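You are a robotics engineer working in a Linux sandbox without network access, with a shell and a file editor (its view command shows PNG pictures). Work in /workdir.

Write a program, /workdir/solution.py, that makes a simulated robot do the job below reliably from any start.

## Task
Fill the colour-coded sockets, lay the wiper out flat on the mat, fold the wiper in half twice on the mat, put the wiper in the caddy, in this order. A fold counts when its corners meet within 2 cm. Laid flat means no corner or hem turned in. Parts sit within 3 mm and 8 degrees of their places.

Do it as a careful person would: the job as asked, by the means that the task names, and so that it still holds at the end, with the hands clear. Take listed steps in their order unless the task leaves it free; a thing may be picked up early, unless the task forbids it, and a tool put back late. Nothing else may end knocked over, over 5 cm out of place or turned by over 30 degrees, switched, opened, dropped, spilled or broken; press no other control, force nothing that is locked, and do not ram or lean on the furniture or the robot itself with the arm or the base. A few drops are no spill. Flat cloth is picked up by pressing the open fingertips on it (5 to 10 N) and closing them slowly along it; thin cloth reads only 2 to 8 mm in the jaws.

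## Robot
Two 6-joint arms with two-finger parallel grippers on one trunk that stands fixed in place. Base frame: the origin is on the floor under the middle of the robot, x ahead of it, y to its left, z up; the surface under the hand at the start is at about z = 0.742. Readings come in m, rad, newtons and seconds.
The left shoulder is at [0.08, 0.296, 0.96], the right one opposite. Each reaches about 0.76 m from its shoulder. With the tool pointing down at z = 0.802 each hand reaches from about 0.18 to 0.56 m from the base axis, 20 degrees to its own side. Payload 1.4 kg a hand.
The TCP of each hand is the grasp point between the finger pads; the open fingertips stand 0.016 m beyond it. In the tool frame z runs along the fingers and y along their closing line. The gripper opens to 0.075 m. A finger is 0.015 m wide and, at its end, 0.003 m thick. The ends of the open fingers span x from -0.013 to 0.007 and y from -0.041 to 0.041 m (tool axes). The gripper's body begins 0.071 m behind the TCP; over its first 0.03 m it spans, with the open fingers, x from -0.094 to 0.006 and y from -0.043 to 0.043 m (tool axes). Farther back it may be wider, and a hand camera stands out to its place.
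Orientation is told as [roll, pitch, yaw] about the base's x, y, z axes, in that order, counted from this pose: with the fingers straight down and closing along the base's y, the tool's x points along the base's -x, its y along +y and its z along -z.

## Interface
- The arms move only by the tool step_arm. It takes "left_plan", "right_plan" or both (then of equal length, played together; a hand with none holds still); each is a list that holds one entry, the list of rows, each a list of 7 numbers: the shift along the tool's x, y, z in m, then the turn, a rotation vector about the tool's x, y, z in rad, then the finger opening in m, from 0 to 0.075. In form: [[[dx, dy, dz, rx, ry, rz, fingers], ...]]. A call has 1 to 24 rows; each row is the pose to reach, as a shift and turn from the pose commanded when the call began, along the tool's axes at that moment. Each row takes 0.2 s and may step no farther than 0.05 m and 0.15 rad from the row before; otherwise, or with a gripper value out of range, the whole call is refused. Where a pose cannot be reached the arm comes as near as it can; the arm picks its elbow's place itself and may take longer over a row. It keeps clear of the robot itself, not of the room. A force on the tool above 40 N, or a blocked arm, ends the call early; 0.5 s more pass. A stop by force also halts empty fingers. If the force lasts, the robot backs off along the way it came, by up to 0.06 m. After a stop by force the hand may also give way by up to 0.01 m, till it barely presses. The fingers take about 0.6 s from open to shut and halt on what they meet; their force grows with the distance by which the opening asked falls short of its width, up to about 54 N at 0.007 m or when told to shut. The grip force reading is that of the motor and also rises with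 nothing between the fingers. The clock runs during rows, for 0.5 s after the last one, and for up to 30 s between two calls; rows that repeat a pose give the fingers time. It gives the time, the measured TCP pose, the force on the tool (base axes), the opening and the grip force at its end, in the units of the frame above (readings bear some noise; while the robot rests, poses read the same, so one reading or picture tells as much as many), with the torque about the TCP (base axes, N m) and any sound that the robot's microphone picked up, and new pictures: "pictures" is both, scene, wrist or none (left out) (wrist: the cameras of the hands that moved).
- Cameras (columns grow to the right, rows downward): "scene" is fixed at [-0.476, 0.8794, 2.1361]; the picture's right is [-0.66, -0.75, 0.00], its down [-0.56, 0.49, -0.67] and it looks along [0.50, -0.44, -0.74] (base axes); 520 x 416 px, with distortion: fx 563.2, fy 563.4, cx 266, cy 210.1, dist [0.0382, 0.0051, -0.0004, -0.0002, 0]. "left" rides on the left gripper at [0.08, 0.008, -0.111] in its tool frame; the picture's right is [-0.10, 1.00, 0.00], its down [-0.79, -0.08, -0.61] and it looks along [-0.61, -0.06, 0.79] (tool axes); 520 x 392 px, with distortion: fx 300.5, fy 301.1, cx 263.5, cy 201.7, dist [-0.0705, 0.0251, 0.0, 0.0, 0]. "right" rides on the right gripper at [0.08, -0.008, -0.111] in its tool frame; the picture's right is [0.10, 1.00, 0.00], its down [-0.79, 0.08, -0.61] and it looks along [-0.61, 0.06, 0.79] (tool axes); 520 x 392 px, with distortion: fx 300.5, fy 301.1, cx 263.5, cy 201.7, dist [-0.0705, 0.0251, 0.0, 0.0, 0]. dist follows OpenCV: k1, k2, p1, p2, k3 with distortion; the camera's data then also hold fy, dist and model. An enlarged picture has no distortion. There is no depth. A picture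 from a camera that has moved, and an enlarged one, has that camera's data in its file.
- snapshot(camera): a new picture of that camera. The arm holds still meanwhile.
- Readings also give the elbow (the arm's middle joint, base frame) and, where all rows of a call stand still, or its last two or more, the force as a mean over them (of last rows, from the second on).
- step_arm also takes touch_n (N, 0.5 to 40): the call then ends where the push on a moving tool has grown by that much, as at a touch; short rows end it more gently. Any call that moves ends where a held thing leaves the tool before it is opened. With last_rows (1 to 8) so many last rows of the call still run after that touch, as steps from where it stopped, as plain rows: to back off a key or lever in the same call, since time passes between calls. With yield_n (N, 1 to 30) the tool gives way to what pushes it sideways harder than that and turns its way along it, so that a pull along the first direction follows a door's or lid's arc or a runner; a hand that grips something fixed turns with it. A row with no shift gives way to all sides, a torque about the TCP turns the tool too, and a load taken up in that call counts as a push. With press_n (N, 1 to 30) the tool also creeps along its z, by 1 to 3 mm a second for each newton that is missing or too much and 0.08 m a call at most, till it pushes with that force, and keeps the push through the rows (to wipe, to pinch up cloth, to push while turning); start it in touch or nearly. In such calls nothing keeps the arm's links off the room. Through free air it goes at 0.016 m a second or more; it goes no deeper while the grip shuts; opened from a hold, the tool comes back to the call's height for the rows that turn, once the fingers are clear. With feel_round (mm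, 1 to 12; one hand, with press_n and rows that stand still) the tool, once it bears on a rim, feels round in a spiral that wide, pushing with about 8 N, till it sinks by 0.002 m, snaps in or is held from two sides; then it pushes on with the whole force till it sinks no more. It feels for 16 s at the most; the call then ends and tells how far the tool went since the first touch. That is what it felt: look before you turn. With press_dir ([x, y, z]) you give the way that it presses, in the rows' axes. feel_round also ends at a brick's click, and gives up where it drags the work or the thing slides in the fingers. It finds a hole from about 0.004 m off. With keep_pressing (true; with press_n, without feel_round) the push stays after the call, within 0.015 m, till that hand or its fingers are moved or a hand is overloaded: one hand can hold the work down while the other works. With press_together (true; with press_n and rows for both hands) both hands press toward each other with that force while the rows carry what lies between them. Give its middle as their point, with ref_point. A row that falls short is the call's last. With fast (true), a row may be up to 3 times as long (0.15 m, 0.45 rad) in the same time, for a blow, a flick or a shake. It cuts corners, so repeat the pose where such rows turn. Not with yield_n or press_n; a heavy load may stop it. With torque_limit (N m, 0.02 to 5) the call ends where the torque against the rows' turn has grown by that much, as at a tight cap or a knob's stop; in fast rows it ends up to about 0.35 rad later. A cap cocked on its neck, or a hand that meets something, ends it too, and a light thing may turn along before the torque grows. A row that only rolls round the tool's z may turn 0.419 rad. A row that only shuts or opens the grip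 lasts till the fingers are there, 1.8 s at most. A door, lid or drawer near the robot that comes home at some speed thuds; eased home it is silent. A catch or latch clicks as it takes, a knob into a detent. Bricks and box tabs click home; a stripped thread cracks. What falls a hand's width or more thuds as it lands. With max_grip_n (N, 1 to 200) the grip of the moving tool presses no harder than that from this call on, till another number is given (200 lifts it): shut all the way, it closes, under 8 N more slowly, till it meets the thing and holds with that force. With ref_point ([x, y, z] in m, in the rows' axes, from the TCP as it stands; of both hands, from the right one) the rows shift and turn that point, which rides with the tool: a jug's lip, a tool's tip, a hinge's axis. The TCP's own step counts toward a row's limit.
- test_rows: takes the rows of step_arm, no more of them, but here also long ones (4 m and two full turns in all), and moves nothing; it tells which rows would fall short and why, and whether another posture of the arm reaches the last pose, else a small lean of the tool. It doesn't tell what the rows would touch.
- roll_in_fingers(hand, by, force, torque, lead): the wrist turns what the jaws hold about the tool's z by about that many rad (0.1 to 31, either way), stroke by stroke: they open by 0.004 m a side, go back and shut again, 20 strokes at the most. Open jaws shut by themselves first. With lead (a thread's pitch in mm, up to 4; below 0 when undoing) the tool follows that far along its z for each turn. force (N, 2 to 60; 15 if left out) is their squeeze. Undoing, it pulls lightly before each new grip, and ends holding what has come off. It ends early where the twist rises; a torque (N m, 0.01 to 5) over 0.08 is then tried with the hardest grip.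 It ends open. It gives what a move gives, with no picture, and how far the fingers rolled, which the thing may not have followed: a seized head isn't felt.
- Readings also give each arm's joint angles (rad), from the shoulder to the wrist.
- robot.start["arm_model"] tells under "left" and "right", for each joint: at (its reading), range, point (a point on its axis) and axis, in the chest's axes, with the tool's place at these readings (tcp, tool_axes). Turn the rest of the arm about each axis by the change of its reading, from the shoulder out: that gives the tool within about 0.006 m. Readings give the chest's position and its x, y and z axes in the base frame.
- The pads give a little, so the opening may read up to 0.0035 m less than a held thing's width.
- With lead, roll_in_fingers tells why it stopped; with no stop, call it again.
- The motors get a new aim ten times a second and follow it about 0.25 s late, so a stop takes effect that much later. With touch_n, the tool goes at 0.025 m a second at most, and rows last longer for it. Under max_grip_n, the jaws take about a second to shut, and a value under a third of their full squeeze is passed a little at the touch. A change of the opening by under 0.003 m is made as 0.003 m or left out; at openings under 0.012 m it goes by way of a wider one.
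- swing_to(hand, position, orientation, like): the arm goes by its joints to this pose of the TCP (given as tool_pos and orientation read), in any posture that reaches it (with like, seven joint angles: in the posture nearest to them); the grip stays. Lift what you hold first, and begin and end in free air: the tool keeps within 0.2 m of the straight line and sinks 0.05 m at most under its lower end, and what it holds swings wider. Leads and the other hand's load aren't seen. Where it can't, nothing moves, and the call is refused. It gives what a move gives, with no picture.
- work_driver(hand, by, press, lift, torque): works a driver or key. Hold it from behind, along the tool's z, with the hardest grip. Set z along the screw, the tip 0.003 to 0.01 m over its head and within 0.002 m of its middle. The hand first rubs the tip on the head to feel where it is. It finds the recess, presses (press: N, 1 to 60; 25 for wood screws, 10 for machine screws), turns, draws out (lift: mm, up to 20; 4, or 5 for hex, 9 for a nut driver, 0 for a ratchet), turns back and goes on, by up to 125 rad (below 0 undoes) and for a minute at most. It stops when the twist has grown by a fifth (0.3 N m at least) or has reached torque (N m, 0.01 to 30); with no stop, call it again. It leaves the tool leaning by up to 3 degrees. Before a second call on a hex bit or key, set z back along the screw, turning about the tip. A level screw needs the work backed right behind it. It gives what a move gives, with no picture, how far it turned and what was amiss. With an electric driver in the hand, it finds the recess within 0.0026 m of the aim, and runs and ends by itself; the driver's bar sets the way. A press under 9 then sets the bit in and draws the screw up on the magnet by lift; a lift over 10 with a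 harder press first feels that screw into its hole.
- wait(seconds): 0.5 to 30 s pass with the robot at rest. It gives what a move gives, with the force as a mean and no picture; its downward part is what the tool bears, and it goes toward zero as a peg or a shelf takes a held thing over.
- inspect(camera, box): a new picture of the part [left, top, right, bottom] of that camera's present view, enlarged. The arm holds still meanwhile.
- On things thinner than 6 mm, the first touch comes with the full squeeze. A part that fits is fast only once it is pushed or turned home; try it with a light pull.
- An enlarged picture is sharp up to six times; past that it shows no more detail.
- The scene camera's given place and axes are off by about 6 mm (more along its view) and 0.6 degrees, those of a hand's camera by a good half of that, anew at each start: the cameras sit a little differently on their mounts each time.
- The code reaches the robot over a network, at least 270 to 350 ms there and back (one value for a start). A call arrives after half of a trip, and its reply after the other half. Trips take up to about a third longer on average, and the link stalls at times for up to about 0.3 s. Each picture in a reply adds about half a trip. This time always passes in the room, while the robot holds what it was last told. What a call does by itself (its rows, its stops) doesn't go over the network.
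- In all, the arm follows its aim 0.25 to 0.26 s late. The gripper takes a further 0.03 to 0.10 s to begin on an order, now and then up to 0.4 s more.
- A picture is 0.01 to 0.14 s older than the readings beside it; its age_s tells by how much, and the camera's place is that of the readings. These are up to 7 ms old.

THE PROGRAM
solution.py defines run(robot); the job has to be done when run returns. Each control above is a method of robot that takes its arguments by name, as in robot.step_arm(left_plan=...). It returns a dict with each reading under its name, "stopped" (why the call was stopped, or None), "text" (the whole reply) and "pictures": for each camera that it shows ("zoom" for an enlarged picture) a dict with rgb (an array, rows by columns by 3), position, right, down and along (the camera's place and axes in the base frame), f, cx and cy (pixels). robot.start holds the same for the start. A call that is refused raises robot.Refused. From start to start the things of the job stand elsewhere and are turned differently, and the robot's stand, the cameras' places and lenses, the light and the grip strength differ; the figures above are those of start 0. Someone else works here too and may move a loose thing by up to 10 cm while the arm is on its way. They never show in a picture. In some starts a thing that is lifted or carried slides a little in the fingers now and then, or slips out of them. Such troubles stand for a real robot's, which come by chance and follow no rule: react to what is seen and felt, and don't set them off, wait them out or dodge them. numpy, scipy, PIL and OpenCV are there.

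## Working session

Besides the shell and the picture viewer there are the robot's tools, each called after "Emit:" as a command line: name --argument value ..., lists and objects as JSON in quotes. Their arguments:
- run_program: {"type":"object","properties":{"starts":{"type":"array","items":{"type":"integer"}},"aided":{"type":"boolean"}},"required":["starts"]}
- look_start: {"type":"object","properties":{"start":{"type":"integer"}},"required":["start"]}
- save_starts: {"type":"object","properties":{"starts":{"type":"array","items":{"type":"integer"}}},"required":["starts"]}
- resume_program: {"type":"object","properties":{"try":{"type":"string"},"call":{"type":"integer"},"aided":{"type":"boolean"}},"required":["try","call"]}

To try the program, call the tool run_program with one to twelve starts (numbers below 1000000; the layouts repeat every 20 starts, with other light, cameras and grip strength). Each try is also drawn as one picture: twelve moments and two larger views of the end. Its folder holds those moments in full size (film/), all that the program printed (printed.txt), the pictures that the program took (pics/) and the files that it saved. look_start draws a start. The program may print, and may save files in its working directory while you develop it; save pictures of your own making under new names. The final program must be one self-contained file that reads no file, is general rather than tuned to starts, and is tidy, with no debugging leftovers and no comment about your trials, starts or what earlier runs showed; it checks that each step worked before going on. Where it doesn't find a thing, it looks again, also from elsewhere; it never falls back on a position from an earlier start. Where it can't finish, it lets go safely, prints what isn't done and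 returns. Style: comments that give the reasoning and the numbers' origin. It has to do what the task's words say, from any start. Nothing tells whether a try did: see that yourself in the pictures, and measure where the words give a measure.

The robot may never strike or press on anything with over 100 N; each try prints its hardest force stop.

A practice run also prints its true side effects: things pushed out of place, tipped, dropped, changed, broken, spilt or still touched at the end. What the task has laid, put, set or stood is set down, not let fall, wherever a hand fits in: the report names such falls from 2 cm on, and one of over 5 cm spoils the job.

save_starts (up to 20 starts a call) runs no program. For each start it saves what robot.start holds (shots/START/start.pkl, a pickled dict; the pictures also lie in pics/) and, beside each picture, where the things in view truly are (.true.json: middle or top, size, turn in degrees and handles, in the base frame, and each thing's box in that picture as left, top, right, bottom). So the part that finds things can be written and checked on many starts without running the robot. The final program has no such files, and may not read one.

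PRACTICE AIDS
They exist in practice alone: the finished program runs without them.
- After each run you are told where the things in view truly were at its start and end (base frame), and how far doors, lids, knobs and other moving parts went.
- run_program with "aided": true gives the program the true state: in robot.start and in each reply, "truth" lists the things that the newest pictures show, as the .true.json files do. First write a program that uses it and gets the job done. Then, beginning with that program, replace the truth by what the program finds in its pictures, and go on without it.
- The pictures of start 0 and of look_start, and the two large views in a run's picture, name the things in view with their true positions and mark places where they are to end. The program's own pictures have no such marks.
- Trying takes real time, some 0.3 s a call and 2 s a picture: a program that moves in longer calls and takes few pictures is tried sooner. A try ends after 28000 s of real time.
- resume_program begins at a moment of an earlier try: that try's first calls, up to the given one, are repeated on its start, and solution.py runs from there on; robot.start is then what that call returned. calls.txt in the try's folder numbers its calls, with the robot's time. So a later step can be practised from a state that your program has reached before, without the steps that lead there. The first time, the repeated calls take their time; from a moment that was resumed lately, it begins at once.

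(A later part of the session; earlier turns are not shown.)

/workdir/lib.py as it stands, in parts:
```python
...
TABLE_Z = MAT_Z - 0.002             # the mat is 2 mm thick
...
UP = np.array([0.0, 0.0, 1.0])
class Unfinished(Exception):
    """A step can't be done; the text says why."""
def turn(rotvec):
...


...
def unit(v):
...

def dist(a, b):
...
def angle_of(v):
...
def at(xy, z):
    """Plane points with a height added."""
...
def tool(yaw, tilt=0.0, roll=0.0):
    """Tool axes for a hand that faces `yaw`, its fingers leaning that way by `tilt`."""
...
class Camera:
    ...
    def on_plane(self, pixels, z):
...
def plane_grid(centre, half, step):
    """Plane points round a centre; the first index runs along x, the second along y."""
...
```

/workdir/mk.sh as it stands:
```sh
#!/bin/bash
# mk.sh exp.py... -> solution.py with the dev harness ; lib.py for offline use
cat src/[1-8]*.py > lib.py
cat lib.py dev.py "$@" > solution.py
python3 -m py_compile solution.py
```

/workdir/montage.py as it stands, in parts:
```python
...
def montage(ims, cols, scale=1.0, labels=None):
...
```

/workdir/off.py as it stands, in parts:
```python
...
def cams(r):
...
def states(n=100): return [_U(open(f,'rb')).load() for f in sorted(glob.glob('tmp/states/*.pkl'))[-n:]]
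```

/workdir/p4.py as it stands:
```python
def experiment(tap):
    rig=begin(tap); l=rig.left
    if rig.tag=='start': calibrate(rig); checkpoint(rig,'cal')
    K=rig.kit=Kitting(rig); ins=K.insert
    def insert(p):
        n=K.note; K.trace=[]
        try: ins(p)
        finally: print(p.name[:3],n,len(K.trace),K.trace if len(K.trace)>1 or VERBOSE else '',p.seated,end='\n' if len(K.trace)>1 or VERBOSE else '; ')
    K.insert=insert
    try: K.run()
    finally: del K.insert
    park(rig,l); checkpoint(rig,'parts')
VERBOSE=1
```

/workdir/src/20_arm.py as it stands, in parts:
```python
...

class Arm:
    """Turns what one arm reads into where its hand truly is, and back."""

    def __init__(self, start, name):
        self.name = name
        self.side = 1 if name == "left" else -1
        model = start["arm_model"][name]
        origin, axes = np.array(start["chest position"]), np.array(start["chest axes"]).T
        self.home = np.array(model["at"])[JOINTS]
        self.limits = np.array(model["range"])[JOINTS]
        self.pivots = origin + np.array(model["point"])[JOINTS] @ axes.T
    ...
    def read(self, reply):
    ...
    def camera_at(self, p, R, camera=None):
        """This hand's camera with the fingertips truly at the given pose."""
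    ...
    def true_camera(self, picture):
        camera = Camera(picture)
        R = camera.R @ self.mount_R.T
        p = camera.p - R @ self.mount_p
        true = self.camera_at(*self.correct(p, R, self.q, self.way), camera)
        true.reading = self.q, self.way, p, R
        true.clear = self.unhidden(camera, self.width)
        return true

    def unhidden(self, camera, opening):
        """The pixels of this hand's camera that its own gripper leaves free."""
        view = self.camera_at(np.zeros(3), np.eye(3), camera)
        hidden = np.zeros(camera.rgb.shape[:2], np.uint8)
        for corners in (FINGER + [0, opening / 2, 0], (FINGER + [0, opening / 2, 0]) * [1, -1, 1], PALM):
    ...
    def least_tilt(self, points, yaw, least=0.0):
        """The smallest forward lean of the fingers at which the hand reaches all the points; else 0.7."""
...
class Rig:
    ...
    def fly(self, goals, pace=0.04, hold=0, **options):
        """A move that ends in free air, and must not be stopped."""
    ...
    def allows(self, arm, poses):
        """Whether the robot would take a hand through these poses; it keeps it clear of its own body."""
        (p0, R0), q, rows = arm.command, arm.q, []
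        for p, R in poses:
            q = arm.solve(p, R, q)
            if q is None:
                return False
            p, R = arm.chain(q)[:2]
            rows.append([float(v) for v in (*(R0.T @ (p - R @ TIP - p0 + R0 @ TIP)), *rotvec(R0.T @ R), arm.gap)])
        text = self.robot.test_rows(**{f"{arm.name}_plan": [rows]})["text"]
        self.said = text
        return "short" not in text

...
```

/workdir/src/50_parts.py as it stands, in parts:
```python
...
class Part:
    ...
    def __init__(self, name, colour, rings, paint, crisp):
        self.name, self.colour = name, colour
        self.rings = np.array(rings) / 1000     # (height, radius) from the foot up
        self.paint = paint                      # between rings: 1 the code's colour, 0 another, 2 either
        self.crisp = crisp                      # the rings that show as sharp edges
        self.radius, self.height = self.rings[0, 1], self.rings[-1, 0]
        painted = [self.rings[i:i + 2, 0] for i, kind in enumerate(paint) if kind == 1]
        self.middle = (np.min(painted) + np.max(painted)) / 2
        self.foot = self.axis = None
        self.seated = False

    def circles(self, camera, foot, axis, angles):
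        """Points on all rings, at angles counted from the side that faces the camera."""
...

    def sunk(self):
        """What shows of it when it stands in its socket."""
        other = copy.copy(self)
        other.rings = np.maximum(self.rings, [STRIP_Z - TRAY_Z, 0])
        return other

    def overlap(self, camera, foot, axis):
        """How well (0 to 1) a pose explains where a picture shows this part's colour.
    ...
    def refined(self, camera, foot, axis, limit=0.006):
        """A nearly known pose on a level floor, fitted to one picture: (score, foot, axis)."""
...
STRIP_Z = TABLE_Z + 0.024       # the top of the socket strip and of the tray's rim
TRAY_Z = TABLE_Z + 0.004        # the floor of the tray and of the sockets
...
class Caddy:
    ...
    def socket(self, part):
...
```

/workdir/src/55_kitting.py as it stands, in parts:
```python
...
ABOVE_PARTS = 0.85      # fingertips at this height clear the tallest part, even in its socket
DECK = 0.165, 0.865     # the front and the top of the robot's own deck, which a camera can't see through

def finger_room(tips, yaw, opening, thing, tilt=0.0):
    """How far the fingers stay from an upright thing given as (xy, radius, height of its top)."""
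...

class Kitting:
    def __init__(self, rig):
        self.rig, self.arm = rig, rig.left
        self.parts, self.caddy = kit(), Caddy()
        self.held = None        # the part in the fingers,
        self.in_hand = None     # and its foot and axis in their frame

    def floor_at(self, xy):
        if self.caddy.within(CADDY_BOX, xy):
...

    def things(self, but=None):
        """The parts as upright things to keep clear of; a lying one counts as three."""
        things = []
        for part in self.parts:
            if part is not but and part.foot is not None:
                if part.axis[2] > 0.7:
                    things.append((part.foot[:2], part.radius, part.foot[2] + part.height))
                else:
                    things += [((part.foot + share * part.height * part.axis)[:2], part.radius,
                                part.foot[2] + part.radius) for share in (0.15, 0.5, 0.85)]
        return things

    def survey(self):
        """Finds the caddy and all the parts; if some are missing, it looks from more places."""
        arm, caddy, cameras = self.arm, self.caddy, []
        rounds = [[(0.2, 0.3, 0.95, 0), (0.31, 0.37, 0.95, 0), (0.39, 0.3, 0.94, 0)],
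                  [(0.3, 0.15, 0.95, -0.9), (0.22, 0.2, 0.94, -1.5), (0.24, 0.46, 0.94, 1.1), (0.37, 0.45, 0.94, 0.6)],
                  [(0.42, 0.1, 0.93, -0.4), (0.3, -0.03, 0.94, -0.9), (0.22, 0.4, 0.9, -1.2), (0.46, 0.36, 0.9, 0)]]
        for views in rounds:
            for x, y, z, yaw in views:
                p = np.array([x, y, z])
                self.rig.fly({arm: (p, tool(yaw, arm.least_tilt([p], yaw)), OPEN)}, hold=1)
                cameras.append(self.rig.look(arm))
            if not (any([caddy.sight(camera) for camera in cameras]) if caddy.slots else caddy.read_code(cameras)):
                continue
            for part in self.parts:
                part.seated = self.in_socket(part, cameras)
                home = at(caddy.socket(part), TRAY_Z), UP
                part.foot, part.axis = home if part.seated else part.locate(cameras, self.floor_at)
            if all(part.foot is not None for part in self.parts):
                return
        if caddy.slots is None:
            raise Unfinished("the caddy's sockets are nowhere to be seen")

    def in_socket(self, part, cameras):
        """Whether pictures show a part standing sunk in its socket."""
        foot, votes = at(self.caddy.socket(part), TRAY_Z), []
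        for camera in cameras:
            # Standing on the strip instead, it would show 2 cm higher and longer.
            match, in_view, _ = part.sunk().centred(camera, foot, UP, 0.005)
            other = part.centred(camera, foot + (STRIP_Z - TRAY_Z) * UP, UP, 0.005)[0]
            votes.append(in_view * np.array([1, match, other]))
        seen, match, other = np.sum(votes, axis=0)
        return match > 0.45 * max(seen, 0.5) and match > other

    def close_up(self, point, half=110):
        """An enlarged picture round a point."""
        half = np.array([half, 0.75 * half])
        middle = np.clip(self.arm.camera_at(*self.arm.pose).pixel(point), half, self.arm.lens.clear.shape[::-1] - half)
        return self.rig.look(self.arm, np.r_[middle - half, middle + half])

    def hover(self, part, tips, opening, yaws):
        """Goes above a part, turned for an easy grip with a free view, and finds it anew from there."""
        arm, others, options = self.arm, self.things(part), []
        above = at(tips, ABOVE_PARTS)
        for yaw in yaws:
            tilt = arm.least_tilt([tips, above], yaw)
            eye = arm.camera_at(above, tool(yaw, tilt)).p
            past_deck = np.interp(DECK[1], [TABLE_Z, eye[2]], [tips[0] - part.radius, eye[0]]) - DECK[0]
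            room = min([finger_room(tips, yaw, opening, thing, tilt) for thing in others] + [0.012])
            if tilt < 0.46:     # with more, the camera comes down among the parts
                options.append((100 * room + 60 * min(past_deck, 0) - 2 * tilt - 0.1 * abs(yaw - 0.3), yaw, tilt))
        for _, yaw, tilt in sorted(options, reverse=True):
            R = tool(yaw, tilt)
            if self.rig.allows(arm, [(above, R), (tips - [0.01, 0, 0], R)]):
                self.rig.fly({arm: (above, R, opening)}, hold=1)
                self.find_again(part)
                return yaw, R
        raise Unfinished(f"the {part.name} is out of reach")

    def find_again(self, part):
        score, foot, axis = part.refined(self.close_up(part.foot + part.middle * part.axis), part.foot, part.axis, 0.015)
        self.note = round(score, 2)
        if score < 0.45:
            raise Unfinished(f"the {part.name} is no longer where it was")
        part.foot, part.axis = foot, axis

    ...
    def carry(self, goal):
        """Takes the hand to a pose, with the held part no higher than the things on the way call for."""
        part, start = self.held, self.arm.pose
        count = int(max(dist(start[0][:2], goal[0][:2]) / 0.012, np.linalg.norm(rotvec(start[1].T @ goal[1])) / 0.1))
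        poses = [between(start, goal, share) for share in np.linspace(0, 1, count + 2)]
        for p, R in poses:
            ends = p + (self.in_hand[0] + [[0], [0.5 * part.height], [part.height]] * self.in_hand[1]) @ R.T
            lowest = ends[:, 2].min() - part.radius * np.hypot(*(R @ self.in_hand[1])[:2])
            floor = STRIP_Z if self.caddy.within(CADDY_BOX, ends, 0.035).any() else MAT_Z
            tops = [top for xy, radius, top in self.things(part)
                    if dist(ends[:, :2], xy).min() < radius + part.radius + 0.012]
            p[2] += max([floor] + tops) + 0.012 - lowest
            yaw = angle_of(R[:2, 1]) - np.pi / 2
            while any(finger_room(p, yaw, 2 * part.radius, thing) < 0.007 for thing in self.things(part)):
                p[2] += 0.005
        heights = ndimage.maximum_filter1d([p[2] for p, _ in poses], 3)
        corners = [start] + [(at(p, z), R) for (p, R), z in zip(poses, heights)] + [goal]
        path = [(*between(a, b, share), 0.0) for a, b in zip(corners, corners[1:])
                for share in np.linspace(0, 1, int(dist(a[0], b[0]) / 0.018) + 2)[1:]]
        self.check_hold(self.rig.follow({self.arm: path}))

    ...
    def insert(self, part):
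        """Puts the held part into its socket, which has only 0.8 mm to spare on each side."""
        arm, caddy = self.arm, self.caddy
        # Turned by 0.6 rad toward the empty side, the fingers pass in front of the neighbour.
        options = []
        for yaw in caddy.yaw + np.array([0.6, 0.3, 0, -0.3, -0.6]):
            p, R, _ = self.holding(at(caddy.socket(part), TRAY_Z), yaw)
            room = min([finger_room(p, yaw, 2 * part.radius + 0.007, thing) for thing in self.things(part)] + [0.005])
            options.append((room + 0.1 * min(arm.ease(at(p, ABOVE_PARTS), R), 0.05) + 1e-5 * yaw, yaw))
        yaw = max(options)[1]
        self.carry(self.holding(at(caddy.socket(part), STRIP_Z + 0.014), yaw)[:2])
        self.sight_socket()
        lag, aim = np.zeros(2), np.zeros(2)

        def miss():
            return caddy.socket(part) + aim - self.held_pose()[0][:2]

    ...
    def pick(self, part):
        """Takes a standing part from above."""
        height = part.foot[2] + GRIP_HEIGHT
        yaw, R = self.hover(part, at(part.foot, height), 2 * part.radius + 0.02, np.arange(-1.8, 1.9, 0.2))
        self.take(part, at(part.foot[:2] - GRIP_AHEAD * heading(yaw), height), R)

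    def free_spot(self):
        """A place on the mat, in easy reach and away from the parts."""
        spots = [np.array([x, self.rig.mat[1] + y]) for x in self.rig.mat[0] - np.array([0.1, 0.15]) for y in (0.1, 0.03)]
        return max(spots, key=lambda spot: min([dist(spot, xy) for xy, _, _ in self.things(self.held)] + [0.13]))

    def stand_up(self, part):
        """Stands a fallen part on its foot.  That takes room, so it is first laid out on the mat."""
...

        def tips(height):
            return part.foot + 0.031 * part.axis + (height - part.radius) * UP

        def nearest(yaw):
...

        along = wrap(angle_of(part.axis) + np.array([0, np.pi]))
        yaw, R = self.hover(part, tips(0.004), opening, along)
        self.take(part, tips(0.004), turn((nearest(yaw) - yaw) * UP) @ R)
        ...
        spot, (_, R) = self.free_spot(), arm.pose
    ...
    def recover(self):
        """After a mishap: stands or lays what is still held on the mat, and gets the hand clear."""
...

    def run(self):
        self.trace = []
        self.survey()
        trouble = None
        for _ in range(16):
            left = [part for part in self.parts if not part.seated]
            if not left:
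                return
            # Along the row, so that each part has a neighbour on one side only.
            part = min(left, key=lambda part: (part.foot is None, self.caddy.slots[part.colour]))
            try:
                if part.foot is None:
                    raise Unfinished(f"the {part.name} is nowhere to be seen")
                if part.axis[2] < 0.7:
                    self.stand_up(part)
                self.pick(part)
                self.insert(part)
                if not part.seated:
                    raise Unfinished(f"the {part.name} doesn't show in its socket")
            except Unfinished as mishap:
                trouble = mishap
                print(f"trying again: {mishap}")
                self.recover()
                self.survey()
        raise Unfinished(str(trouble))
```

View /workdir/tmp/a.png

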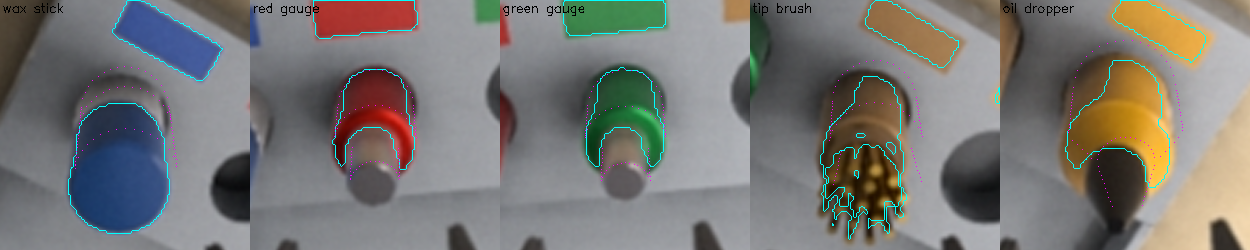

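```bash
cd /workdir && python3 - <<'E'
import re
def sub(f,a,b,n=1):
    s=open(f).read(); assert a in s,(f,a); open(f,'w').write(s.replace(a,b,n))
f='src/20_arm.py'
sub(f,'''

class Arm:''','''DECK = 0.16, 0.865      # the front and the top of the robot's own deck, as the hands' cameras show them


def hand_room(p, R, opening, points):
    """How far a hand at this pose, with its camera, stays from the nearest of the points."""
    x, y, z = ((np.reshape(points, (-1, 3)) - p) @ R).T
    y, up = np.abs(y), np.maximum(-z, 0)

    def outside(*gaps):
        return np.linalg.norm([np.maximum(np.maximum(low, high), 0) for low, high in gaps], axis=0)

    # A finger is a wedge: going up, it gains 0.7 mm in breadth and 0.32 mm in thickness per mm.
    finger = outside((-0.013 - 0.7 * up - x, x - 0.008), (opening / 2 - y, y - opening / 2 - 0.003 - 0.32 * up),
                     (z, up - 0.09))
    body = outside((-0.094 - x, x - 0.01), (y - 0.07, 0), (0.072 - up, 0))
    camera = outside((-x, x - 0.11), (y - 0.035, 0), (0.105 - up, 0))
    return np.min([finger, body, camera], initial=1.0)


class Arm:''')
sub(f,'''        true.clear = self.unhidden(camera, self.width)
''','''        true.clear = self.unhidden(camera, self.width)
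        if true.p[0] < DECK[0] + 0.02:      # from here the deck may be in the way
            size = camera.rgb.shape[1::-1]
            pixels = plane_grid(np.divide(size, 2), np.divide(size, 2), 4).transpose(1, 0, 2)
            past_deck = (true.on_plane(pixels, DECK[1])[..., 0] > DECK[0] + 0.003).astype(np.uint8)
            true.clear &= cv2.resize(past_deck, size) > 0
''')
sub(f,'''        text = self.robot.test_rows(**{f"{arm.name}_plan": [rows]})["text"]
        self.said = text
        return "short" not in text''','''        return "short" not in self.robot.test_rows(**{f"{arm.name}_plan": [rows]})["text"]''')
f='src/50_parts.py'
sub(f,'''    def sunk(self):''','''    def surface(self):
        """Points about 1 cm apart on the part where it now is."""
        heights = np.linspace(0, self.height, 9)
        radii = np.interp(heights, *self.rings.T)
        side = unit(np.cross(self.axis, [0.3, 0.5, 0.8]))
        spokes = turn(np.linspace(0, 2 * np.pi, 10, endpoint=False)[:, None] * self.axis) @ side
        spokes = np.r_[spokes, np.zeros((1, 3))]
        return (self.foot + heights[:, None, None] * self.axis + radii[:, None, None] * spokes).reshape(-1, 3)

    def sunk(self):''')
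f='src/55_kitting.py'
s=open(f).read()
a=s.index('DECK = 0.165'); b=s.index('class Kitting')
s=s[:a]+'\n\n'+s[b:]
a=s.index('    def things('); b=s.index('    def survey')
s=s[:a]+'''    def things(self, but=None):
        """Points on the parts, to keep clear of."""
        return np.reshape([part.surface() for part in self.parts if part is not but and part.foot is not None], (-1, 3))

'''+s[b:]
a=s.index('    def in_socket('); b=s.index('    def close_up')
s=s[:a]+'''    def in_socket(self, part, cameras):
        """Whether pictures show a part standing sunk in its socket."""
        foot, sunk, votes = at(self.caddy.socket(part), TRAY_Z), part.sunk(), [np.zeros(4)]
        for camera in cameras:
            colour, in_view, _ = sunk.overlap(camera, foot, UP)
            if in_view > 0.5:
                # Standing on the strip instead, it would show 2 cm higher and longer.
                scores = [model.refined(camera, place, UP, 0.002)[0] if colour > 0.1 else 0
                          for model, place in ((sunk, foot), (part, at(foot, STRIP_Z)))]
                votes.append(in_view * np.array([1, colour, *scores]))
        seen, colour, home, proud = np.sum(votes, axis=0)
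        return colour > 0.25 * seen and home > 0.45 * seen and home > proud

'''+s[b:]
a=s.index('    def hover('); b=s.index('    def find_again')
s=s[:a]+'''    def hover(self, part, tips, opening, yaws, tilts):
        """Goes above a part, turned for an easy grip with a free view, and finds it anew from there."""
        arm, others, options = self.arm, self.things(part), []
        above = at(tips, ABOVE_PARTS)
        for yaw in yaws:
            for tilt in {arm.least_tilt([tips, above], yaw, least) for least in tilts}:
                R = tool(yaw, tilt)
                eye = arm.camera_at(above, R).p
                past_deck = np.interp(DECK[1], [TABLE_Z, eye[2]], [tips[0] - part.radius, eye[0]]) - DECK[0]
                room = min([hand_room(tips + up * UP, R, opening, others) for up in (0, 0.02, 0.04)] + [0.012])
                if tilt < 0.46:
                    # Chance decides between equals, so a second try is not the same as the first.
                    options.append((200 * room + 20 * min(past_deck, 0) - 2 * abs(tilt) - 0.1 * abs(yaw - 0.3)
                                    + 0.3 * self.chance.random() * part.mishaps, yaw, tilt))
        for _, yaw, tilt in sorted(options, reverse=True):
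            R = tool(yaw, tilt)
            if self.rig.allows(arm, [(above, R), (tips - [0.006, 0, 0], R)]):
                self.rig.fly({arm: (above, R, opening)}, hold=1)
                self.find_again(part)
                return yaw, R
        raise Unfinished(f"the {part.name} is out of reach")

'''+s[b:]
s=s.replace('''            tops = [top for xy, radius, top in self.things(part)
                    if dist(ends[:, :2], xy).min() < radius + part.radius + 0.012]
            p[2] += max([floor] + tops) + 0.012 - lowest
            yaw = angle_of(R[:2, 1]) - np.pi / 2
            while any(finger_room(p, yaw, 2 * part.radius, thing) < 0.007 for thing in self.things(part)):
''','''            below = dist(others[:, None, :2], ends[:, :2]).min(1) < part.radius + 0.012
            p[2] += others[below, 2].max(initial=floor) + 0.012 - lowest
            while hand_room(p, R, 2 * part.radius, others) < 0.007:
''').replace('''        part, start = self.held, self.arm.pose
''','''        part, start, others = self.held, self.arm.pose, self.things(self.held)
''').replace('''            room = min([finger_room(p, yaw, 2 * part.radius + 0.007, thing) for thing in self.things(part)] + [0.005])
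''','''            room = min(hand_room(p, R, 2 * part.radius + 0.007, self.things(part)), 0.005)
''').replace('''        yaw, R = self.hover(part, at(part.foot, height), 2 * part.radius + 0.02, np.arange(-1.8, 1.9, 0.2))
''','''        # Close to the deck the wrist has room only if the fingers lean back toward the robot.
        tilts = (0, -0.25) if part.foot[0] < DECK[0] + 0.08 else (0,)
        yaw, R = self.hover(part, at(part.foot, height), 2 * part.radius + 0.02, np.arange(-1.8, 1.9, 0.2), tilts)
''').replace('''min([dist(spot, xy) for xy, _, _ in self.things(self.held)] + [0.13]))''','''dist(self.things(self.held)[:, :2], spot).min(initial=0.12))''').replace('''self.hover(part, tips(0.004), opening, along)''','''self.hover(part, tips(0.004), opening, along, (0,))''').replace('''        self.in_hand = None     # and its foot and axis in their frame
''','''        self.in_hand = None     # and its foot and axis in their frame
        self.chance = np.random.default_rng(0)
''')
a=s.index('    def run(self)')
s=s[:a]+'''    def run(self):
        self.trace = []
        self.survey()
        while True:
            left = [part for part in self.parts if not part.seated]
            # Along the row, so that each part has a neighbour on one side only; a troublesome one waits.
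            part = min(left, key=lambda part: (part.mishaps // 2, self.caddy.slots[part.colour]), default=None)
            if part is None:
                return
            if part.mishaps >= 6:
                raise Unfinished("not in their sockets: " + ", ".join(part.name for part in left))
            try:
                if part.foot is None:
                    raise Unfinished(f"the {part.name} is nowhere to be seen")
                if part.axis[2] < 0.7:
                    self.stand_up(part)
                self.pick(part)
                self.insert(part)
                if not part.seated:
                    raise Unfinished(f"the {part.name} doesn't show in its socket")
            except Unfinished as mishap:
                print(f"trying again: {mishap}")
                part.mishaps += 1
                self.recover()
                self.survey()
'''
open(f,'w').write(s)
sub('src/50_parts.py','''        self.seated = False
''','''        self.seated = False
        self.mishaps = 0
''')
sub('p4.py','VERBOSE=1','VERBOSE=0')
sub('p4.py',"print(p.name[:3],n,len(K.trace),K.trace if len(K.trace)>1 or VERBOSE else '',p.seated,end='\\n' if len(K.trace)>1 or VERBOSE else '; ')","print(p.name[:3],n,len(K.trace),int(p.seated),end='; '); open('trace.txt','a').write(f'{p.name} {K.trace}\\n')")
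E
./mk.sh p4.py && cat > t12.py <<'E'
from off import *
C=cams('037_start0'); K=[s for s in states(12) if s[4]=='parts'][-1][0].kit
for c in C:
    if c.d['zoom'] or c.d['arm']!='left' or c.d['n']<38: continue
    out=[]
    for p in K.parts:
        foot=at(K.caddy.socket(p),TRAY_Z); col,iv,_=p.sunk().overlap(c,foot,UP)
        out.append(f"{p.name[:3]} {iv:.1f} {col:.2f} {p.sunk().refined(c,foot,UP,0.002)[0]:.2f} {p.refined(c,at(foot,STRIP_Z),UP,0.002)[0]:.2f} {int(K.in_socket(p,[c]))}" if iv>0.5 else '-')
    print(c.d['n'],' | '.join(out))
E
python3 t12.py
```

```text
39 - | red 1.0 0.00 0.14 0.11 0 | gre 1.0 0.00 0.16 0.11 0 | tip 1.0 0.00 0.15 0.13 0 | oil 1.0 0.00 0.22 0.11 0
41 wax 1.0 0.00 0.16 0.14 0 | red 1.0 0.00 0.15 0.13 0 | gre 1.0 0.00 0.16 0.12 0 | tip 1.0 0.00 0.18 0.15 0 | oil 1.0 0.00 0.15 0.14 0
43 wax 1.0 0.00 0.19 0.14 0 | red 1.0 0.00 0.22 0.15 0 | gre 1.0 0.00 0.27 0.24 0 | tip 0.8 0.00 0.34 0.30 0 | oil 0.5 0.00 0.25 0.27 0
61 wax 1.0 0.77 0.63 0.40 1 | red 0.7 0.00 0.16 0.16 0 | gre 1.0 0.00 0.13 0.12 0 | tip 1.0 0.00 0.16 0.13 0 | oil 1.0 0.00 0.10 0.10 0
78 wax 1.0 0.83 0.77 0.40 1 | red 1.0 0.74 0.58 0.47 1 | gre 1.0 0.00 0.16 0.13 0 | tip 1.0 0.00 0.15 0.14 0 | oil 1.0 0.00 0.14 0.11 0
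98 wax 1.0 0.87 0.63 0.38 1 | red 1.0 0.82 0.64 0.42 1 | gre 1.0 0.76 0.62 0.42 1 | tip 1.0 0.00 0.19 0.14 0 | oil 1.0 0.00 0.15 0.13 0
114 wax 1.0 0.83 0.54 0.38 1 | red 1.0 0.78 0.61 0.42 1 | gre 1.0 0.75 0.57 0.39 1 | tip 1.0 0.54 0.54 0.46 1 | oil 0.5 0.00 0.17 0.19 0
118 - | red 1.0 0.76 0.66 0.39 1 | gre 1.0 0.73 0.61 0.41 1 | tip 1.0 0.67 0.63 0.49 1 | oil 1.0 0.00 0.24 0.13 0
120 wax 1.0 0.80 0.62 0.40 1 | red 1.0 0.77 0.68 0.46 1 | gre 1.0 0.69 0.61 0.43 1 | tip 1.0 0.64 0.65 0.62 1 | oil 1.0 0.00 0.17 0.15 0
122 wax 1.0 0.87 0.77 0.49 1 | red 1.0 0.70 0.58 0.49 1 | gre 1.0 0.64 0.64 0.49 1 | tip 0.8 0.59 0.60 0.75 0 | oil 0.5 0.00 0.23 0.25 0
140 - | red 1.0 0.78 0.65 0.41 1 | gre 1.0 0.70 0.58 0.41 1 | tip 1.0 0.62 0.69 0.60 1 | oil 1.0 0.58 0.55 0.34 1
```

```bash
cd /workdir && python3 - <<'E'
f='src/55_kitting.py'
s=open(f).read()
a=s.index('    def in_socket('); b=s.index('    def close_up')
s=s[:a]+'''    def in_socket(self, part, cameras):
        """Whether pictures show a part standing sunk in its socket."""
        foot, votes = at(self.caddy.socket(part), TRAY_Z), []
        for camera in cameras:
            # Standing on the strip instead, it would show 2 cm higher and longer.
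            match, in_view, _ = part.sunk().overlap(camera, foot, UP)
            votes.append(in_view * np.array([1, match, part.overlap(camera, at(foot, STRIP_Z), UP)[0]]))
        seen, home, proud = np.sum(votes, axis=0)
        return home > 0.35 * max(seen, 0.5) and home > proud       # a seated part gives 0.5 to 0.85

'''+s[b:]
open(f,'w').write(s)
E
./mk.sh p4.py && sed -i 's/{p.sunk().refined(c,foot,UP,0.002)\[0\]:.2f} {p.refined(c,at(foot,STRIP_Z),UP,0.002)\[0\]:.2f}/{p.overlap(c,at(foot,STRIP_Z),UP)[0]:.2f}/' t12.py && python3 t12.py | tail -8
```

```text
61 wax 1.0 0.77 0.45 1 | red 0.7 0.00 0.00 0 | gre 1.0 0.00 0.00 0 | tip 1.0 0.00 0.00 0 | oil 1.0 0.00 0.00 0
78 wax 1.0 0.83 0.52 1 | red 1.0 0.74 0.56 1 | gre 1.0 0.00 0.00 0 | tip 1.0 0.00 0.00 0 | oil 1.0 0.00 0.00 0
98 wax 1.0 0.87 0.44 1 | red 1.0 0.82 0.57 1 | gre 1.0 0.76 0.55 1 | tip 1.0 0.00 0.00 0 | oil 1.0 0.00 0.00 0
114 wax 1.0 0.83 0.45 1 | red 1.0 0.78 0.56 1 | gre 1.0 0.75 0.55 1 | tip 1.0 0.54 0.48 1 | oil 0.5 0.00 0.00 0
118 - | red 1.0 0.76 0.54 1 | gre 1.0 0.73 0.53 1 | tip 1.0 0.67 0.54 1 | oil 1.0 0.00 0.00 0
120 wax 1.0 0.80 0.44 1 | red 1.0 0.77 0.61 1 | gre 1.0 0.69 0.57 1 | tip 1.0 0.64 0.63 1 | oil 1.0 0.00 0.00 0
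122 wax 1.0 0.87 0.53 1 | red 1.0 0.70 0.59 1 | gre 1.0 0.64 0.59 1 | tip 0.8 0.59 0.70 0 | oil 0.5 0.00 0.00 0
140 - | red 1.0 0.78 0.54 1 | gre 1.0 0.70 0.55 1 | tip 1.0 0.62 0.61 1 | oil 1.0 0.58 0.29 1
```

Emit:
run_program --starts '[13,18,14,15,16,17,11,12]' --aided true

```text
start 13: the program ran to its end; ended at 266 s after 197 calls; force stops 0; side effects: none; picture: runs/038_start13/film.png
truly, at the start (base frame, m): oil dropper middle [0.348, 0.388, 0.782], turned -39.0 degrees; tip brush middle [0.267, 0.164, 0.776], turned 2.0 degrees; green gauge middle [0.259, 0.267, 0.773], turned -45.0 degrees; red gauge middle [0.194, 0.119, 0.773], turned 40.0 degrees; wax stick middle [0.236, 0.429, 0.771], turned -58.0 degrees; wiper middle [0.437, -0.477, 0.742], its own corners [[0.231, -0.427, 0.742], [0.342, -0.67, 0.742], [0.649, -0.529, 0.741], [0.529, -0.279, 0.743]], 99% lying open; mat top [0.42, -0.12, 0.742], turned -90.0 degrees; caddy top [0.488, 0.225, 0.744], turned -90.0 degrees; caddy middle [0.46, 0.225, 0.752], turned -90.0 degrees
truly, at the end (base frame, m): oil dropper middle [0.328, 0.304, 0.786], turned -28.0 degrees; tip brush middle [0.328, 0.265, 0.78], turned -41.0 degrees; green gauge middle [0.328, 0.225, 0.776], turned -34.0 degrees; red gauge middle [0.329, 0.184, 0.776], turned 28.0 degrees; wax stick middle [0.329, 0.144, 0.774], turned 127.0 degrees; wiper middle [0.437, -0.477, 0.742], its own corners [[0.231, -0.427, 0.742], [0.342, -0.67, 0.742], [0.649, -0.529, 0.741], [0.529, -0.279, 0.743]], 99% lying open; mat top [0.42, -0.12, 0.742], turned -90.0 degrees; caddy top [0.488, 0.225, 0.744], turned -90.0 degrees; caddy middle [0.46, 0.225, 0.752], turned -90.0 degrees
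truly, parts that move: spares box lid flap turns from 90 (shut) to 0 (open) degrees: 0 at the start, 0 to 0 on the way, 0 at the end
CP cal 37 t 52
trying again: the wax stick is no longer where it was
wax 0.77 2 1; red 0.52 1 1; gre 0.78 1 1; tip 0.79 2 1; oil 0.7 1 1; CP parts 197 t 266

start 18: the program ran to its end; ended at 271 s after 187 calls; force stops 0; side effects: none; picture: runs/038_start18/film.png
truly, at the start (base frame, m): oil dropper middle [0.517, 0.487, 0.782], turned 81.0 degrees; tip brush middle [0.409, 0.236, 0.776], turned 48.0 degrees; green gauge middle [0.445, 0.529, 0.773], turned 105.0 degrees; red gauge middle [0.455, 0.569, 0.773], turned 98.0 degrees; wax stick middle [0.373, 0.411, 0.771], turned -160.0 degrees; wiper middle [0.511, -0.372, 0.741], its own corners [[0.396, -0.195, 0.744], [0.309, -0.448, 0.739], [0.629, -0.556, 0.741], [0.714, -0.291, 0.741]], 99% lying open; mat top [0.57, -0.02, 0.742], turned -90.0 degrees; caddy top [0.638, 0.325, 0.744], turned -90.0 degrees
truly, at the end (base frame, m): oil dropper middle [0.479, 0.405, 0.786], turned 172.0 degrees; tip brush middle [0.479, 0.365, 0.78], turned 59.0 degrees; green gauge middle [0.478, 0.325, 0.776], turned 115.0 degrees; red gauge middle [0.479, 0.285, 0.776], turned 8.0 degrees; wax stick middle [0.479, 0.245, 0.774], turned -149.0 degrees; wiper middle [0.511, -0.372, 0.741], its own corners [[0.396, -0.195, 0.744], [0.309, -0.448, 0.739], [0.629, -0.556, 0.741], [0.714, -0.291, 0.741]], 99% lying open; mat top [0.57, -0.02, 0.742], turned -90.0 degrees; caddy top [0.638, 0.325, 0.744], turned -90.0 degrees; caddy middle [0.61, 0.325, 0.752], turned -90.0 degrees
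truly, parts that move: spares box lid flap turns from 90 (shut) to 0 (open) degrees: 0 at the start, 0 to 0 on the way, 0 at the end; spares box right lid wing turns from 90 (shut) to 0 (open) degrees: 0 at the start, 0 to 0 on the way, 0 at the end
CP cal 37 t 57
wax 0.87 2 1; red 0.77 1 1; gre 0.86 2 1; tip 0.88 2 0; trying again: the tip brush doesn't show in its socket
oil 0.69 2 1; CP parts 187 t 271

start 14: the program ran to its end; ended at 272 s after 194 calls; force stops 0; side effects: none; picture: runs/038_start14/film.png
truly, at the start (base frame, m): oil dropper middle [0.457, 0.541, 0.782], turned -83.0 degrees; tip brush middle [0.304, 0.335, 0.776], turned 121.0 degrees; green gauge middle [0.265, 0.554, 0.773], turned 172.0 degrees; red gauge middle [0.275, 0.235, 0.773], turned -110.0 degrees; wax stick middle [0.292, 0.285, 0.771], turned 85.0 degrees; wiper middle [0.488, -0.35, 0.742], its own corners [[0.297, -0.258, 0.742], [0.355, -0.518, 0.742], [0.685, -0.446, 0.741], [0.62, -0.176, 0.743]], 99% lying open; mat top [0.47, -0.02, 0.742], turned -90.0 degrees; caddy top [0.538, 0.325, 0.744], turned -90.0 degrees; caddy middle [0.51, 0.325, 0.752], turned -90.0 degrees
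truly, at the end (base frame, m): oil dropper middle [0.379, 0.404, 0.786], turned -72.0 degrees; tip brush middle [0.378, 0.362, 0.781], turned 135.0 degrees; green gauge middle [0.265, 0.554, 0.773], turned 172.0 degrees; red gauge middle [0.379, 0.285, 0.776], turned -133.0 degrees; wax stick middle [0.377, 0.245, 0.774], turned -138.0 degrees; wiper middle [0.488, -0.35, 0.742], its own corners [[0.297, -0.258, 0.742], [0.355, -0.518, 0.742], [0.685, -0.446, 0.741], [0.62, -0.176, 0.743]], 99% lying open; mat top [0.47, -0.02, 0.742], turned -90.0 degrees; caddy top [0.538, 0.325, 0.744], turned -90.0 degrees; caddy middle [0.51, 0.325, 0.752], turned -90.0 degrees
truly, parts that move: spares box lid flap turns from 90 (shut) to 0 (open) degrees: 0 at the start, 0 to 0 on the way, 0 at the end
CP cal 37 t 53
wax 0.91 1 1; red 0.81 1 1; trying again: the green gauge is no longer where it was
trying again: the green gauge is no longer where it was
tip 0.91 1 1; oil 0.62 2 1; trying again: the green gauge is no longer where it was
trying again: the green gauge is no longer where it was
trying again: the green gauge is no longer where it was
trying again: the green gauge is no longer where it was
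Traceback (most recent call last):
  File "solution.py", line 1411, in run
    try: experiment(tap)
         ~~~~~~~~~~^^^^^
  File "solution.py", line 1423, in experiment
    try: K.run()
         ~~~~~^^
  File "solution.py", line 1341, in run
    raise Unfinished("not in their sockets: " + ", ".join(part.name for part in left))
<run_path>.Unfinished: not in their sockets: green gauge

start 15: the program ran to its end; ended at 212 s after 162 calls; force stops 0; side effects: none; picture: runs/038_start15/film.png
truly, at the start (base frame, m): oil dropper middle [0.399, 0.428, 0.782], turned 24.0 degrees; tip brush middle [0.332, 0.428, 0.776], turned -46.0 degrees; green gauge middle [0.31, 0.304, 0.773], turned -88.0 degrees; red gauge middle [0.305, 0.19, 0.773], turned -80.0 degrees; wax stick middle [0.262, 0.303, 0.771], turned 6.0 degrees; wiper middle [0.42, -0.393, 0.742], its own corners [[0.221, -0.321, 0.742], [0.305, -0.575, 0.742], [0.626, -0.468, 0.741], [0.533, -0.206, 0.743]], 99% lying open; mat top [0.47, -0.07, 0.742], turned -90.0 degrees; caddy top [0.538, 0.275, 0.744], turned -90.0 degrees; caddy middle [0.51, 0.275, 0.752], turned -90.0 degrees
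truly, at the end (base frame, m): oil dropper middle [0.378, 0.354, 0.786], turned 35.0 degrees; tip brush middle [0.379, 0.314, 0.78], turned -23.0 degrees; green gauge middle [0.397, 0.292, 0.774], turned -47.0 degrees; red gauge middle [0.379, 0.235, 0.776], turned -103.0 degrees; wax stick middle [0.379, 0.194, 0.774], turned 41.0 degrees; wiper middle [0.42, -0.393, 0.742], its own corners [[0.221, -0.321, 0.742], [0.305, -0.575, 0.742], [0.626, -0.468, 0.741], [0.533, -0.206, 0.743]], 99% lying open; mat top [0.47, -0.07, 0.742], turned -90.0 degrees; caddy top [0.538, 0.275, 0.744], turned -90.0 degrees; caddy middle [0.51, 0.275, 0.752], turned -90.0 degrees
truly, parts that move: spares box lid flap turns from 90 (shut) to 0 (open) degrees: 0 at the start, 0 to 0 on the way, 0 at the end
CP cal 37 t 53
wax 0.86 1 1; red 0.8 1 1; gre 0.78 2 0; trying again: the green gauge doesn't show in its socket
tip 0.88 1 1; oil 0.68 1 1; CP parts 162 t 212

start 16: the program ran to its end; ended at 510 s after 317 calls; force stops 0; side effects: none; picture: runs/038_start16/film.png
truly, at the start (base frame, m): oil dropper middle [0.355, 0.349, 0.782], turned -24.0 degrees; tip brush middle [0.338, 0.209, 0.776], turned -52.0 degrees; green gauge middle [0.349, 0.287, 0.773], turned 39.0 degrees; red gauge middle [0.325, 0.49, 0.773], turned -51.0 degrees; wax stick middle [0.395, 0.424, 0.771], turned 179.0 degrees; wiper middle [0.516, -0.388, 0.742], its own corners [[0.324, -0.298, 0.742], [0.384, -0.558, 0.742], [0.713, -0.482, 0.741], [0.646, -0.212, 0.743]], 99% lying open; mat top [0.52, -0.07, 0.742], turned -90.0 degrees; caddy top [0.588, 0.275, 0.744], turned -90.0 degrees; caddy middle [0.56, 0.275, 0.752], turned -90.0 degrees
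truly, at the end (base frame, m): oil dropper middle [0.428, 0.354, 0.786], turned 68.0 degrees; tip brush middle [0.428, 0.315, 0.78], turned -40.0 degrees; green gauge middle [0.416, 0.018, 0.752], turned 148.0 degrees; red gauge middle [0.428, 0.234, 0.776], turned -74.0 degrees; wax stick middle [0.429, 0.195, 0.774], turned -170.0 degrees; wiper middle [0.516, -0.388, 0.742], its own corners [[0.324, -0.298, 0.742], [0.384, -0.558, 0.742], [0.713, -0.482, 0.741], [0.646, -0.212, 0.743]], 99% lying open; mat top [0.52, -0.07, 0.742], turned -90.0 degrees; caddy top [0.588, 0.275, 0.744], turned -90.0 degrees; caddy middle [0.56, 0.275, 0.752], turned -90.0 degrees
truly, parts that move: spares box lid flap turns from 90 (shut) to 0 (open) degrees: 0 at the start, 0 to 0 on the way, 0 at the end
CP cal 37 t 53
wax 0.83 1 1; red 0.78 1 1; gre 0.81 1 0; trying again: the green gauge doesn't show in its socket
trying again: the fingers didn't close on the green gauge
tip 0.84 1 1; trying again: the oil dropper is no longer where it was
trying again: the oil dropper is no longer where it was
trying again: the fingers didn't close on the green gauge
trying again: the fingers didn't close on the green gauge
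oil 0.73 1 1; trying again: the left hand can't reach [0.408 0.003 0.831]
Traceback (most recent call last):
  File "solution.py", line 542, in fly
    stopped = self.move(goals, pace, hold, **options)
  File "solution.py", line 538, in move
    return self.follow(self.line(goals, pace, hold), **options)
           ~~~~~~~~~~~^^^^^^^^^^^^^^^^^^^^^^^^^^^^^^^^^^^^^^^^^
  File "solution.py", line 498, in follow
    raise Unfinished(f"the {arm.name} hand can't reach {np.round(p, 3)}")
<run_path>.Unfinished: the left hand can't reach [0.408 0.003 0.831]

During handling of the above exception, another exception occurred:

Traceback (most recent call last):
  File "solution.py", line 542, in fly
    stopped = self.move(goals, pace, hold, **options)
  File "solution.py", line 538, in move
    return self.follow(self.line(goals, pace, hold), **options)
           ~~~~~~~~~~~^^^^^^^^^^^^^^^^^^^^^^^^^^^^^^^^^^^^^^^^^
  File "solution.py", line 498, in follow
    raise Unfinished(f"the {arm.name} hand can't reach {np.round(p, 3)}")
<run_path>.Unfinished: the left hand can't reach [0.41  0.002 0.831]

start 17: the program ran to its end; ended at 233 s after 163 calls; force stops 0; side effects: none; picture: runs/038_start17/film.png
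truly, at the start (base frame, m): oil dropper middle [0.29, 0.194, 0.782], turned 59.0 degrees; tip brush middle [0.414, 0.497, 0.776], turned -77.0 degrees; green gauge middle [0.292, 0.372, 0.773], turned -6.0 degrees; red gauge middle [0.49, 0.452, 0.773], turned -22.0 degrees; wax stick middle [0.253, 0.414, 0.771], turned 46.0 degrees; wiper middle [0.43, -0.436, 0.741], its own corners [[0.224, -0.386, 0.742], [0.335, -0.629, 0.742], [0.643, -0.488, 0.741], [0.522, -0.238, 0.743]], 99% lying open; mat top [0.47, -0.07, 0.742], turned -90.0 degrees; caddy top [0.538, 0.275, 0.744], turned -90.0 degrees; caddy middle [0.51, 0.275, 0.752], turned -90.0 degrees
truly, at the end (base frame, m): oil dropper middle [0.378, 0.355, 0.786], turned 72.0 degrees; tip brush middle [0.378, 0.316, 0.78], turned -102.0 degrees; green gauge middle [0.378, 0.275, 0.776], turned 5.0 degrees; red gauge middle [0.378, 0.234, 0.776], turned -10.0 degrees; wax stick middle [0.378, 0.196, 0.774], turned 57.0 degrees; wiper middle [0.43, -0.436, 0.741], its own corners [[0.224, -0.386, 0.742], [0.335, -0.629, 0.742], [0.643, -0.488, 0.741], [0.522, -0.238, 0.743]], 99% lying open; mat top [0.47, -0.07, 0.742], turned -90.0 degrees; caddy top [0.538, 0.275, 0.744], turned -90.0 degrees; caddy middle [0.51, 0.275, 0.752], turned -90.0 degrees
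truly, parts that move: spares box lid flap turns from 90 (shut) to 0 (open) degrees: 0 at the start, 0 to 0 on the way, 0 at the end
CP cal 37 t 55
wax 0.83 1 1; red 0.82 1 1; gre 0.76 1 1; tip 0.82 2 1; oil 0.66 2 1; CP parts 163 t 233

start 11: the program ran to its end; ended at 200 s after 140 calls; force stops 0; side effects: none; picture: runs/038_start11/film.png
truly, at the start (base frame, m): oil dropper middle [0.296, 0.458, 0.782], turned 135.0 degrees; tip brush middle [0.296, 0.29, 0.776], turned 40.0 degrees; green gauge middle [0.285, 0.353, 0.773], turned -71.0 degrees; red gauge middle [0.377, 0.485, 0.773], turned -61.0 degrees; wax stick middle [0.456, 0.438, 0.771], turned -56.0 degrees; wiper middle [0.389, -0.453, 0.741], its own corners [[0.229, -0.315, 0.742], [0.217, -0.582, 0.74], [0.554, -0.597, 0.741], [0.561, -0.319, 0.741]], 99% lying open; mat top [0.47, -0.07, 0.742], turned -90.0 degrees; caddy top [0.538, 0.275, 0.744], turned -90.0 degrees; caddy middle [0.51, 0.275, 0.752], turned -90.0 degrees
truly, at the end (base frame, m): oil dropper middle [0.378, 0.355, 0.786], turned 147.0 degrees; tip brush middle [0.378, 0.315, 0.78], turned 18.0 degrees; green gauge middle [0.378, 0.274, 0.776], turned -94.0 degrees; red gauge middle [0.378, 0.234, 0.776], turned -49.0 degrees; wax stick middle [0.378, 0.195, 0.774], turned -43.0 degrees; wiper middle [0.389, -0.453, 0.741], its own corners [[0.229, -0.315, 0.742], [0.217, -0.582, 0.74], [0.554, -0.597, 0.741], [0.561, -0.319, 0.741]], 99% lying open; mat top [0.47, -0.07, 0.742], turned -90.0 degrees; caddy top [0.538, 0.275, 0.744], turned -90.0 degrees; caddy middle [0.51, 0.275, 0.752], turned -90.0 degrees
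truly, parts that move: spares box lid flap turns from 90 (shut) to 0 (open) degrees: 0 at the start, 0 to 0 on the way, 0 at the end
CP cal 37 t 56
wax 0.87 1 1; red 0.81 1 1; gre 0.87 1 1; tip 0.86 1 1; oil 0.64 1 1; CP parts 140 t 200

start 12: the program ran to its end; ended at 191 s after 137 calls; force stops 0; side effects: none; picture: runs/038_start12/film.png
truly, at the start (base frame, m): oil dropper middle [0.37, 0.428, 0.782], turned -7.0 degrees; tip brush middle [0.31, 0.383, 0.776], turned -170.0 degrees; green gauge middle [0.318, 0.448, 0.773], turned -103.0 degrees; red gauge middle [0.246, 0.38, 0.773], turned 104.0 degrees; wax stick middle [0.295, 0.314, 0.771], turned -47.0 degrees; wiper middle [0.513, -0.455, 0.741], its own corners [[0.334, -0.343, 0.742], [0.362, -0.609, 0.742], [0.698, -0.572, 0.741], [0.663, -0.296, 0.741]], 99% lying open; mat top [0.47, -0.07, 0.742], turned -90.0 degrees; caddy top [0.538, 0.275, 0.744], turned -90.0 degrees; caddy middle [0.51, 0.275, 0.752], turned -90.0 degrees
truly, at the end (base frame, m): oil dropper middle [0.378, 0.354, 0.786], turned 3.0 degrees; tip brush middle [0.378, 0.314, 0.78], turned -159.0 degrees; green gauge middle [0.378, 0.274, 0.776], turned -45.0 degrees; red gauge middle [0.378, 0.234, 0.776], turned 127.0 degrees; wax stick middle [0.378, 0.194, 0.774], turned -24.0 degrees; wiper middle [0.513, -0.455, 0.741], its own corners [[0.334, -0.343, 0.742], [0.362, -0.609, 0.742], [0.698, -0.572, 0.741], [0.663, -0.296, 0.741]], 99% lying open; mat top [0.47, -0.07, 0.742], turned -90.0 degrees; caddy top [0.538, 0.275, 0.744], turned -90.0 degrees; caddy middle [0.51, 0.275, 0.752], turned -90.0 degrees
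truly, parts that move: spares box lid flap turns from 90 (shut) to 0 (open) degrees: 0 at the start, 0 to 0 on the way, 0 at the end
CP cal 37 t 55
wax 0.8 1 1; red 0.84 1 1; gre 0.85 1 1; tip 0.89 1 1; oil 0.76 1 1; CP parts 137 t 191
```

```bash
cd /workdir && for s in 14 15 16 18; do echo $s; sed 's/np.float64//g' runs/038_start$s/trace.txt; done; cat > t13.py <<'E'
from off import *
from montage import montage
r=sys.argv[1]; a,b=int(sys.argv[2]),int(sys.argv[3]); C=[c for c in cams(r) if a<=c.d['n']<=b]
if len(sys.argv)>6: C=[c for c in C if c.d['zoom']==bool(int(sys.argv[6]))]
cv2.imwrite('tmp/a.png',montage([np.ascontiguousarray(c.rgb[...,::-1]) for c in C],int(sys.argv[4]),float(sys.argv[5]),[f"{c.d['n']} w{c.d['width']*1000:.1f}" for c in C]))
E
python3 t13.py 038_start15 85 125 4 0.6
```

```text
14
wax stick [(((0.88), [0.0, 0.1, 0.3, 0.1]), [0.2, 0.2], [0.7, 0.1], (6.5))]
red gauge [(((0.76), [0.0, 0.2, 0.1, -0.1]), [-0.7, 0.0], [-1.3, 0.0], (6.6))]
tip brush [(((0.85), [0.0, 0.3, 0.3, -0.2]), [-0.0, 0.2], [-1.1, -0.3], (6.3))]
oil dropper [(((0.7), [-0.0, -0.4, -0.1, 0.2]), [0.1, -0.4], [-0.1, -1.2], (3.6)), (((0.77), [-0.0, 0.2, 0.5, 0.0]), [-0.3, 0.2], [-2.7, -0.9], (7.3))]
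15
wax stick [(((0.96), [0.0, -0.1, 0.1, -0.5]), [1.1, -0.6], [-0.4, -0.1], (5.8))]
red gauge [(((0.76), [0.0, 0.2, -0.2, 0.0]), [0.2, -0.3], [-0.5, -0.3], (7.0))]
green gauge [(((0.8), [0.0, 0.2, 0.4, 0.2]), [-0.4, 0.0], [0.1, 0.0], (3.2)), (((0.7), [-0.0, 0.0, 0.1, -0.3]), [1.1, 0.4], [-1.3, -0.1], (6.9))]
tip brush [(((0.79), [0.0, 0.1, 0.5, -0.1]), [-0.4, 0.5], [-1.3, 0.0], (6.4))]
oil dropper [(((0.78), [-0.0, -0.2, 0.1, -0.1]), [-0.1, 0.7], [-0.6, -0.1], (6.7))]
16
wax stick [(((0.98), [0.0, 0.1, -0.8, -0.4]), [-0.2, 0.4], [-1.4, 0.8], (6.2))]
red gauge [(((0.73), [0.0, 0.0, 0.4, 0.5]), [0.0, 0.2], [-0.3, 0.7], (6.0))]
green gauge [(((0.79), [-7.2, -6.7, 0.7, -0.9]), [-1.0, 0.7], [-0.8, -0.1], (5.6))]
tip brush [(((0.77), [0.0, 0.1, -0.2, 0.5]), [-0.5, -0.2], [-0.5, 0.1], (8.6))]
oil dropper [(((0.79), [0.0, 0.0, -0.7, -0.2]), [-0.2, -0.3], [-1.0, -0.1], (5.7))]
18
wax stick [(((0.94), [0.0, 0.1, 0.6, -0.1]), [-0.5, 1.1], [-0.0, 0.2], (3.6)), (((0.94), [-0.0, -1.1, -0.1, -1.5]), [-0.3, -0.4], [0.1, -0.2], (5.1))]
red gauge [(((0.66), [0.0, 0.3, 1.1, 0.4]), [0.2, 0.0], [-2.6, 0.4], (4.0))]
green gauge [(((0.68), [0.0, 0.4, 1.2, 0.5]), [1.5, 0.5], [-1.6, -0.0], (2.8)), (((0.68), [-0.0, -0.0, 0.0, -0.0]), [0.1, -0.3], [0.1, -0.4], (5.3))]
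tip brush [(((0.83), [-0.0, -0.0, -0.1, 0.2]), [-0.4, -0.1], [-0.1, -0.4], (3.7)), (((0.74), [0.0, 0.8, 0.2, -0.1]), [2.2, 0.4], [0.1, -0.3], (6.7))]
oil dropper [(((0.76), [-0.0, -0.4, 0.3, -0.3]), [-0.1, 0.4], [-1.8, -0.2], (2.3)), (((0.81), [-0.0, -0.1, -0.8, 0.3]), [0.0, 0.2], [-0.8, -0.1], (5.1))]
```

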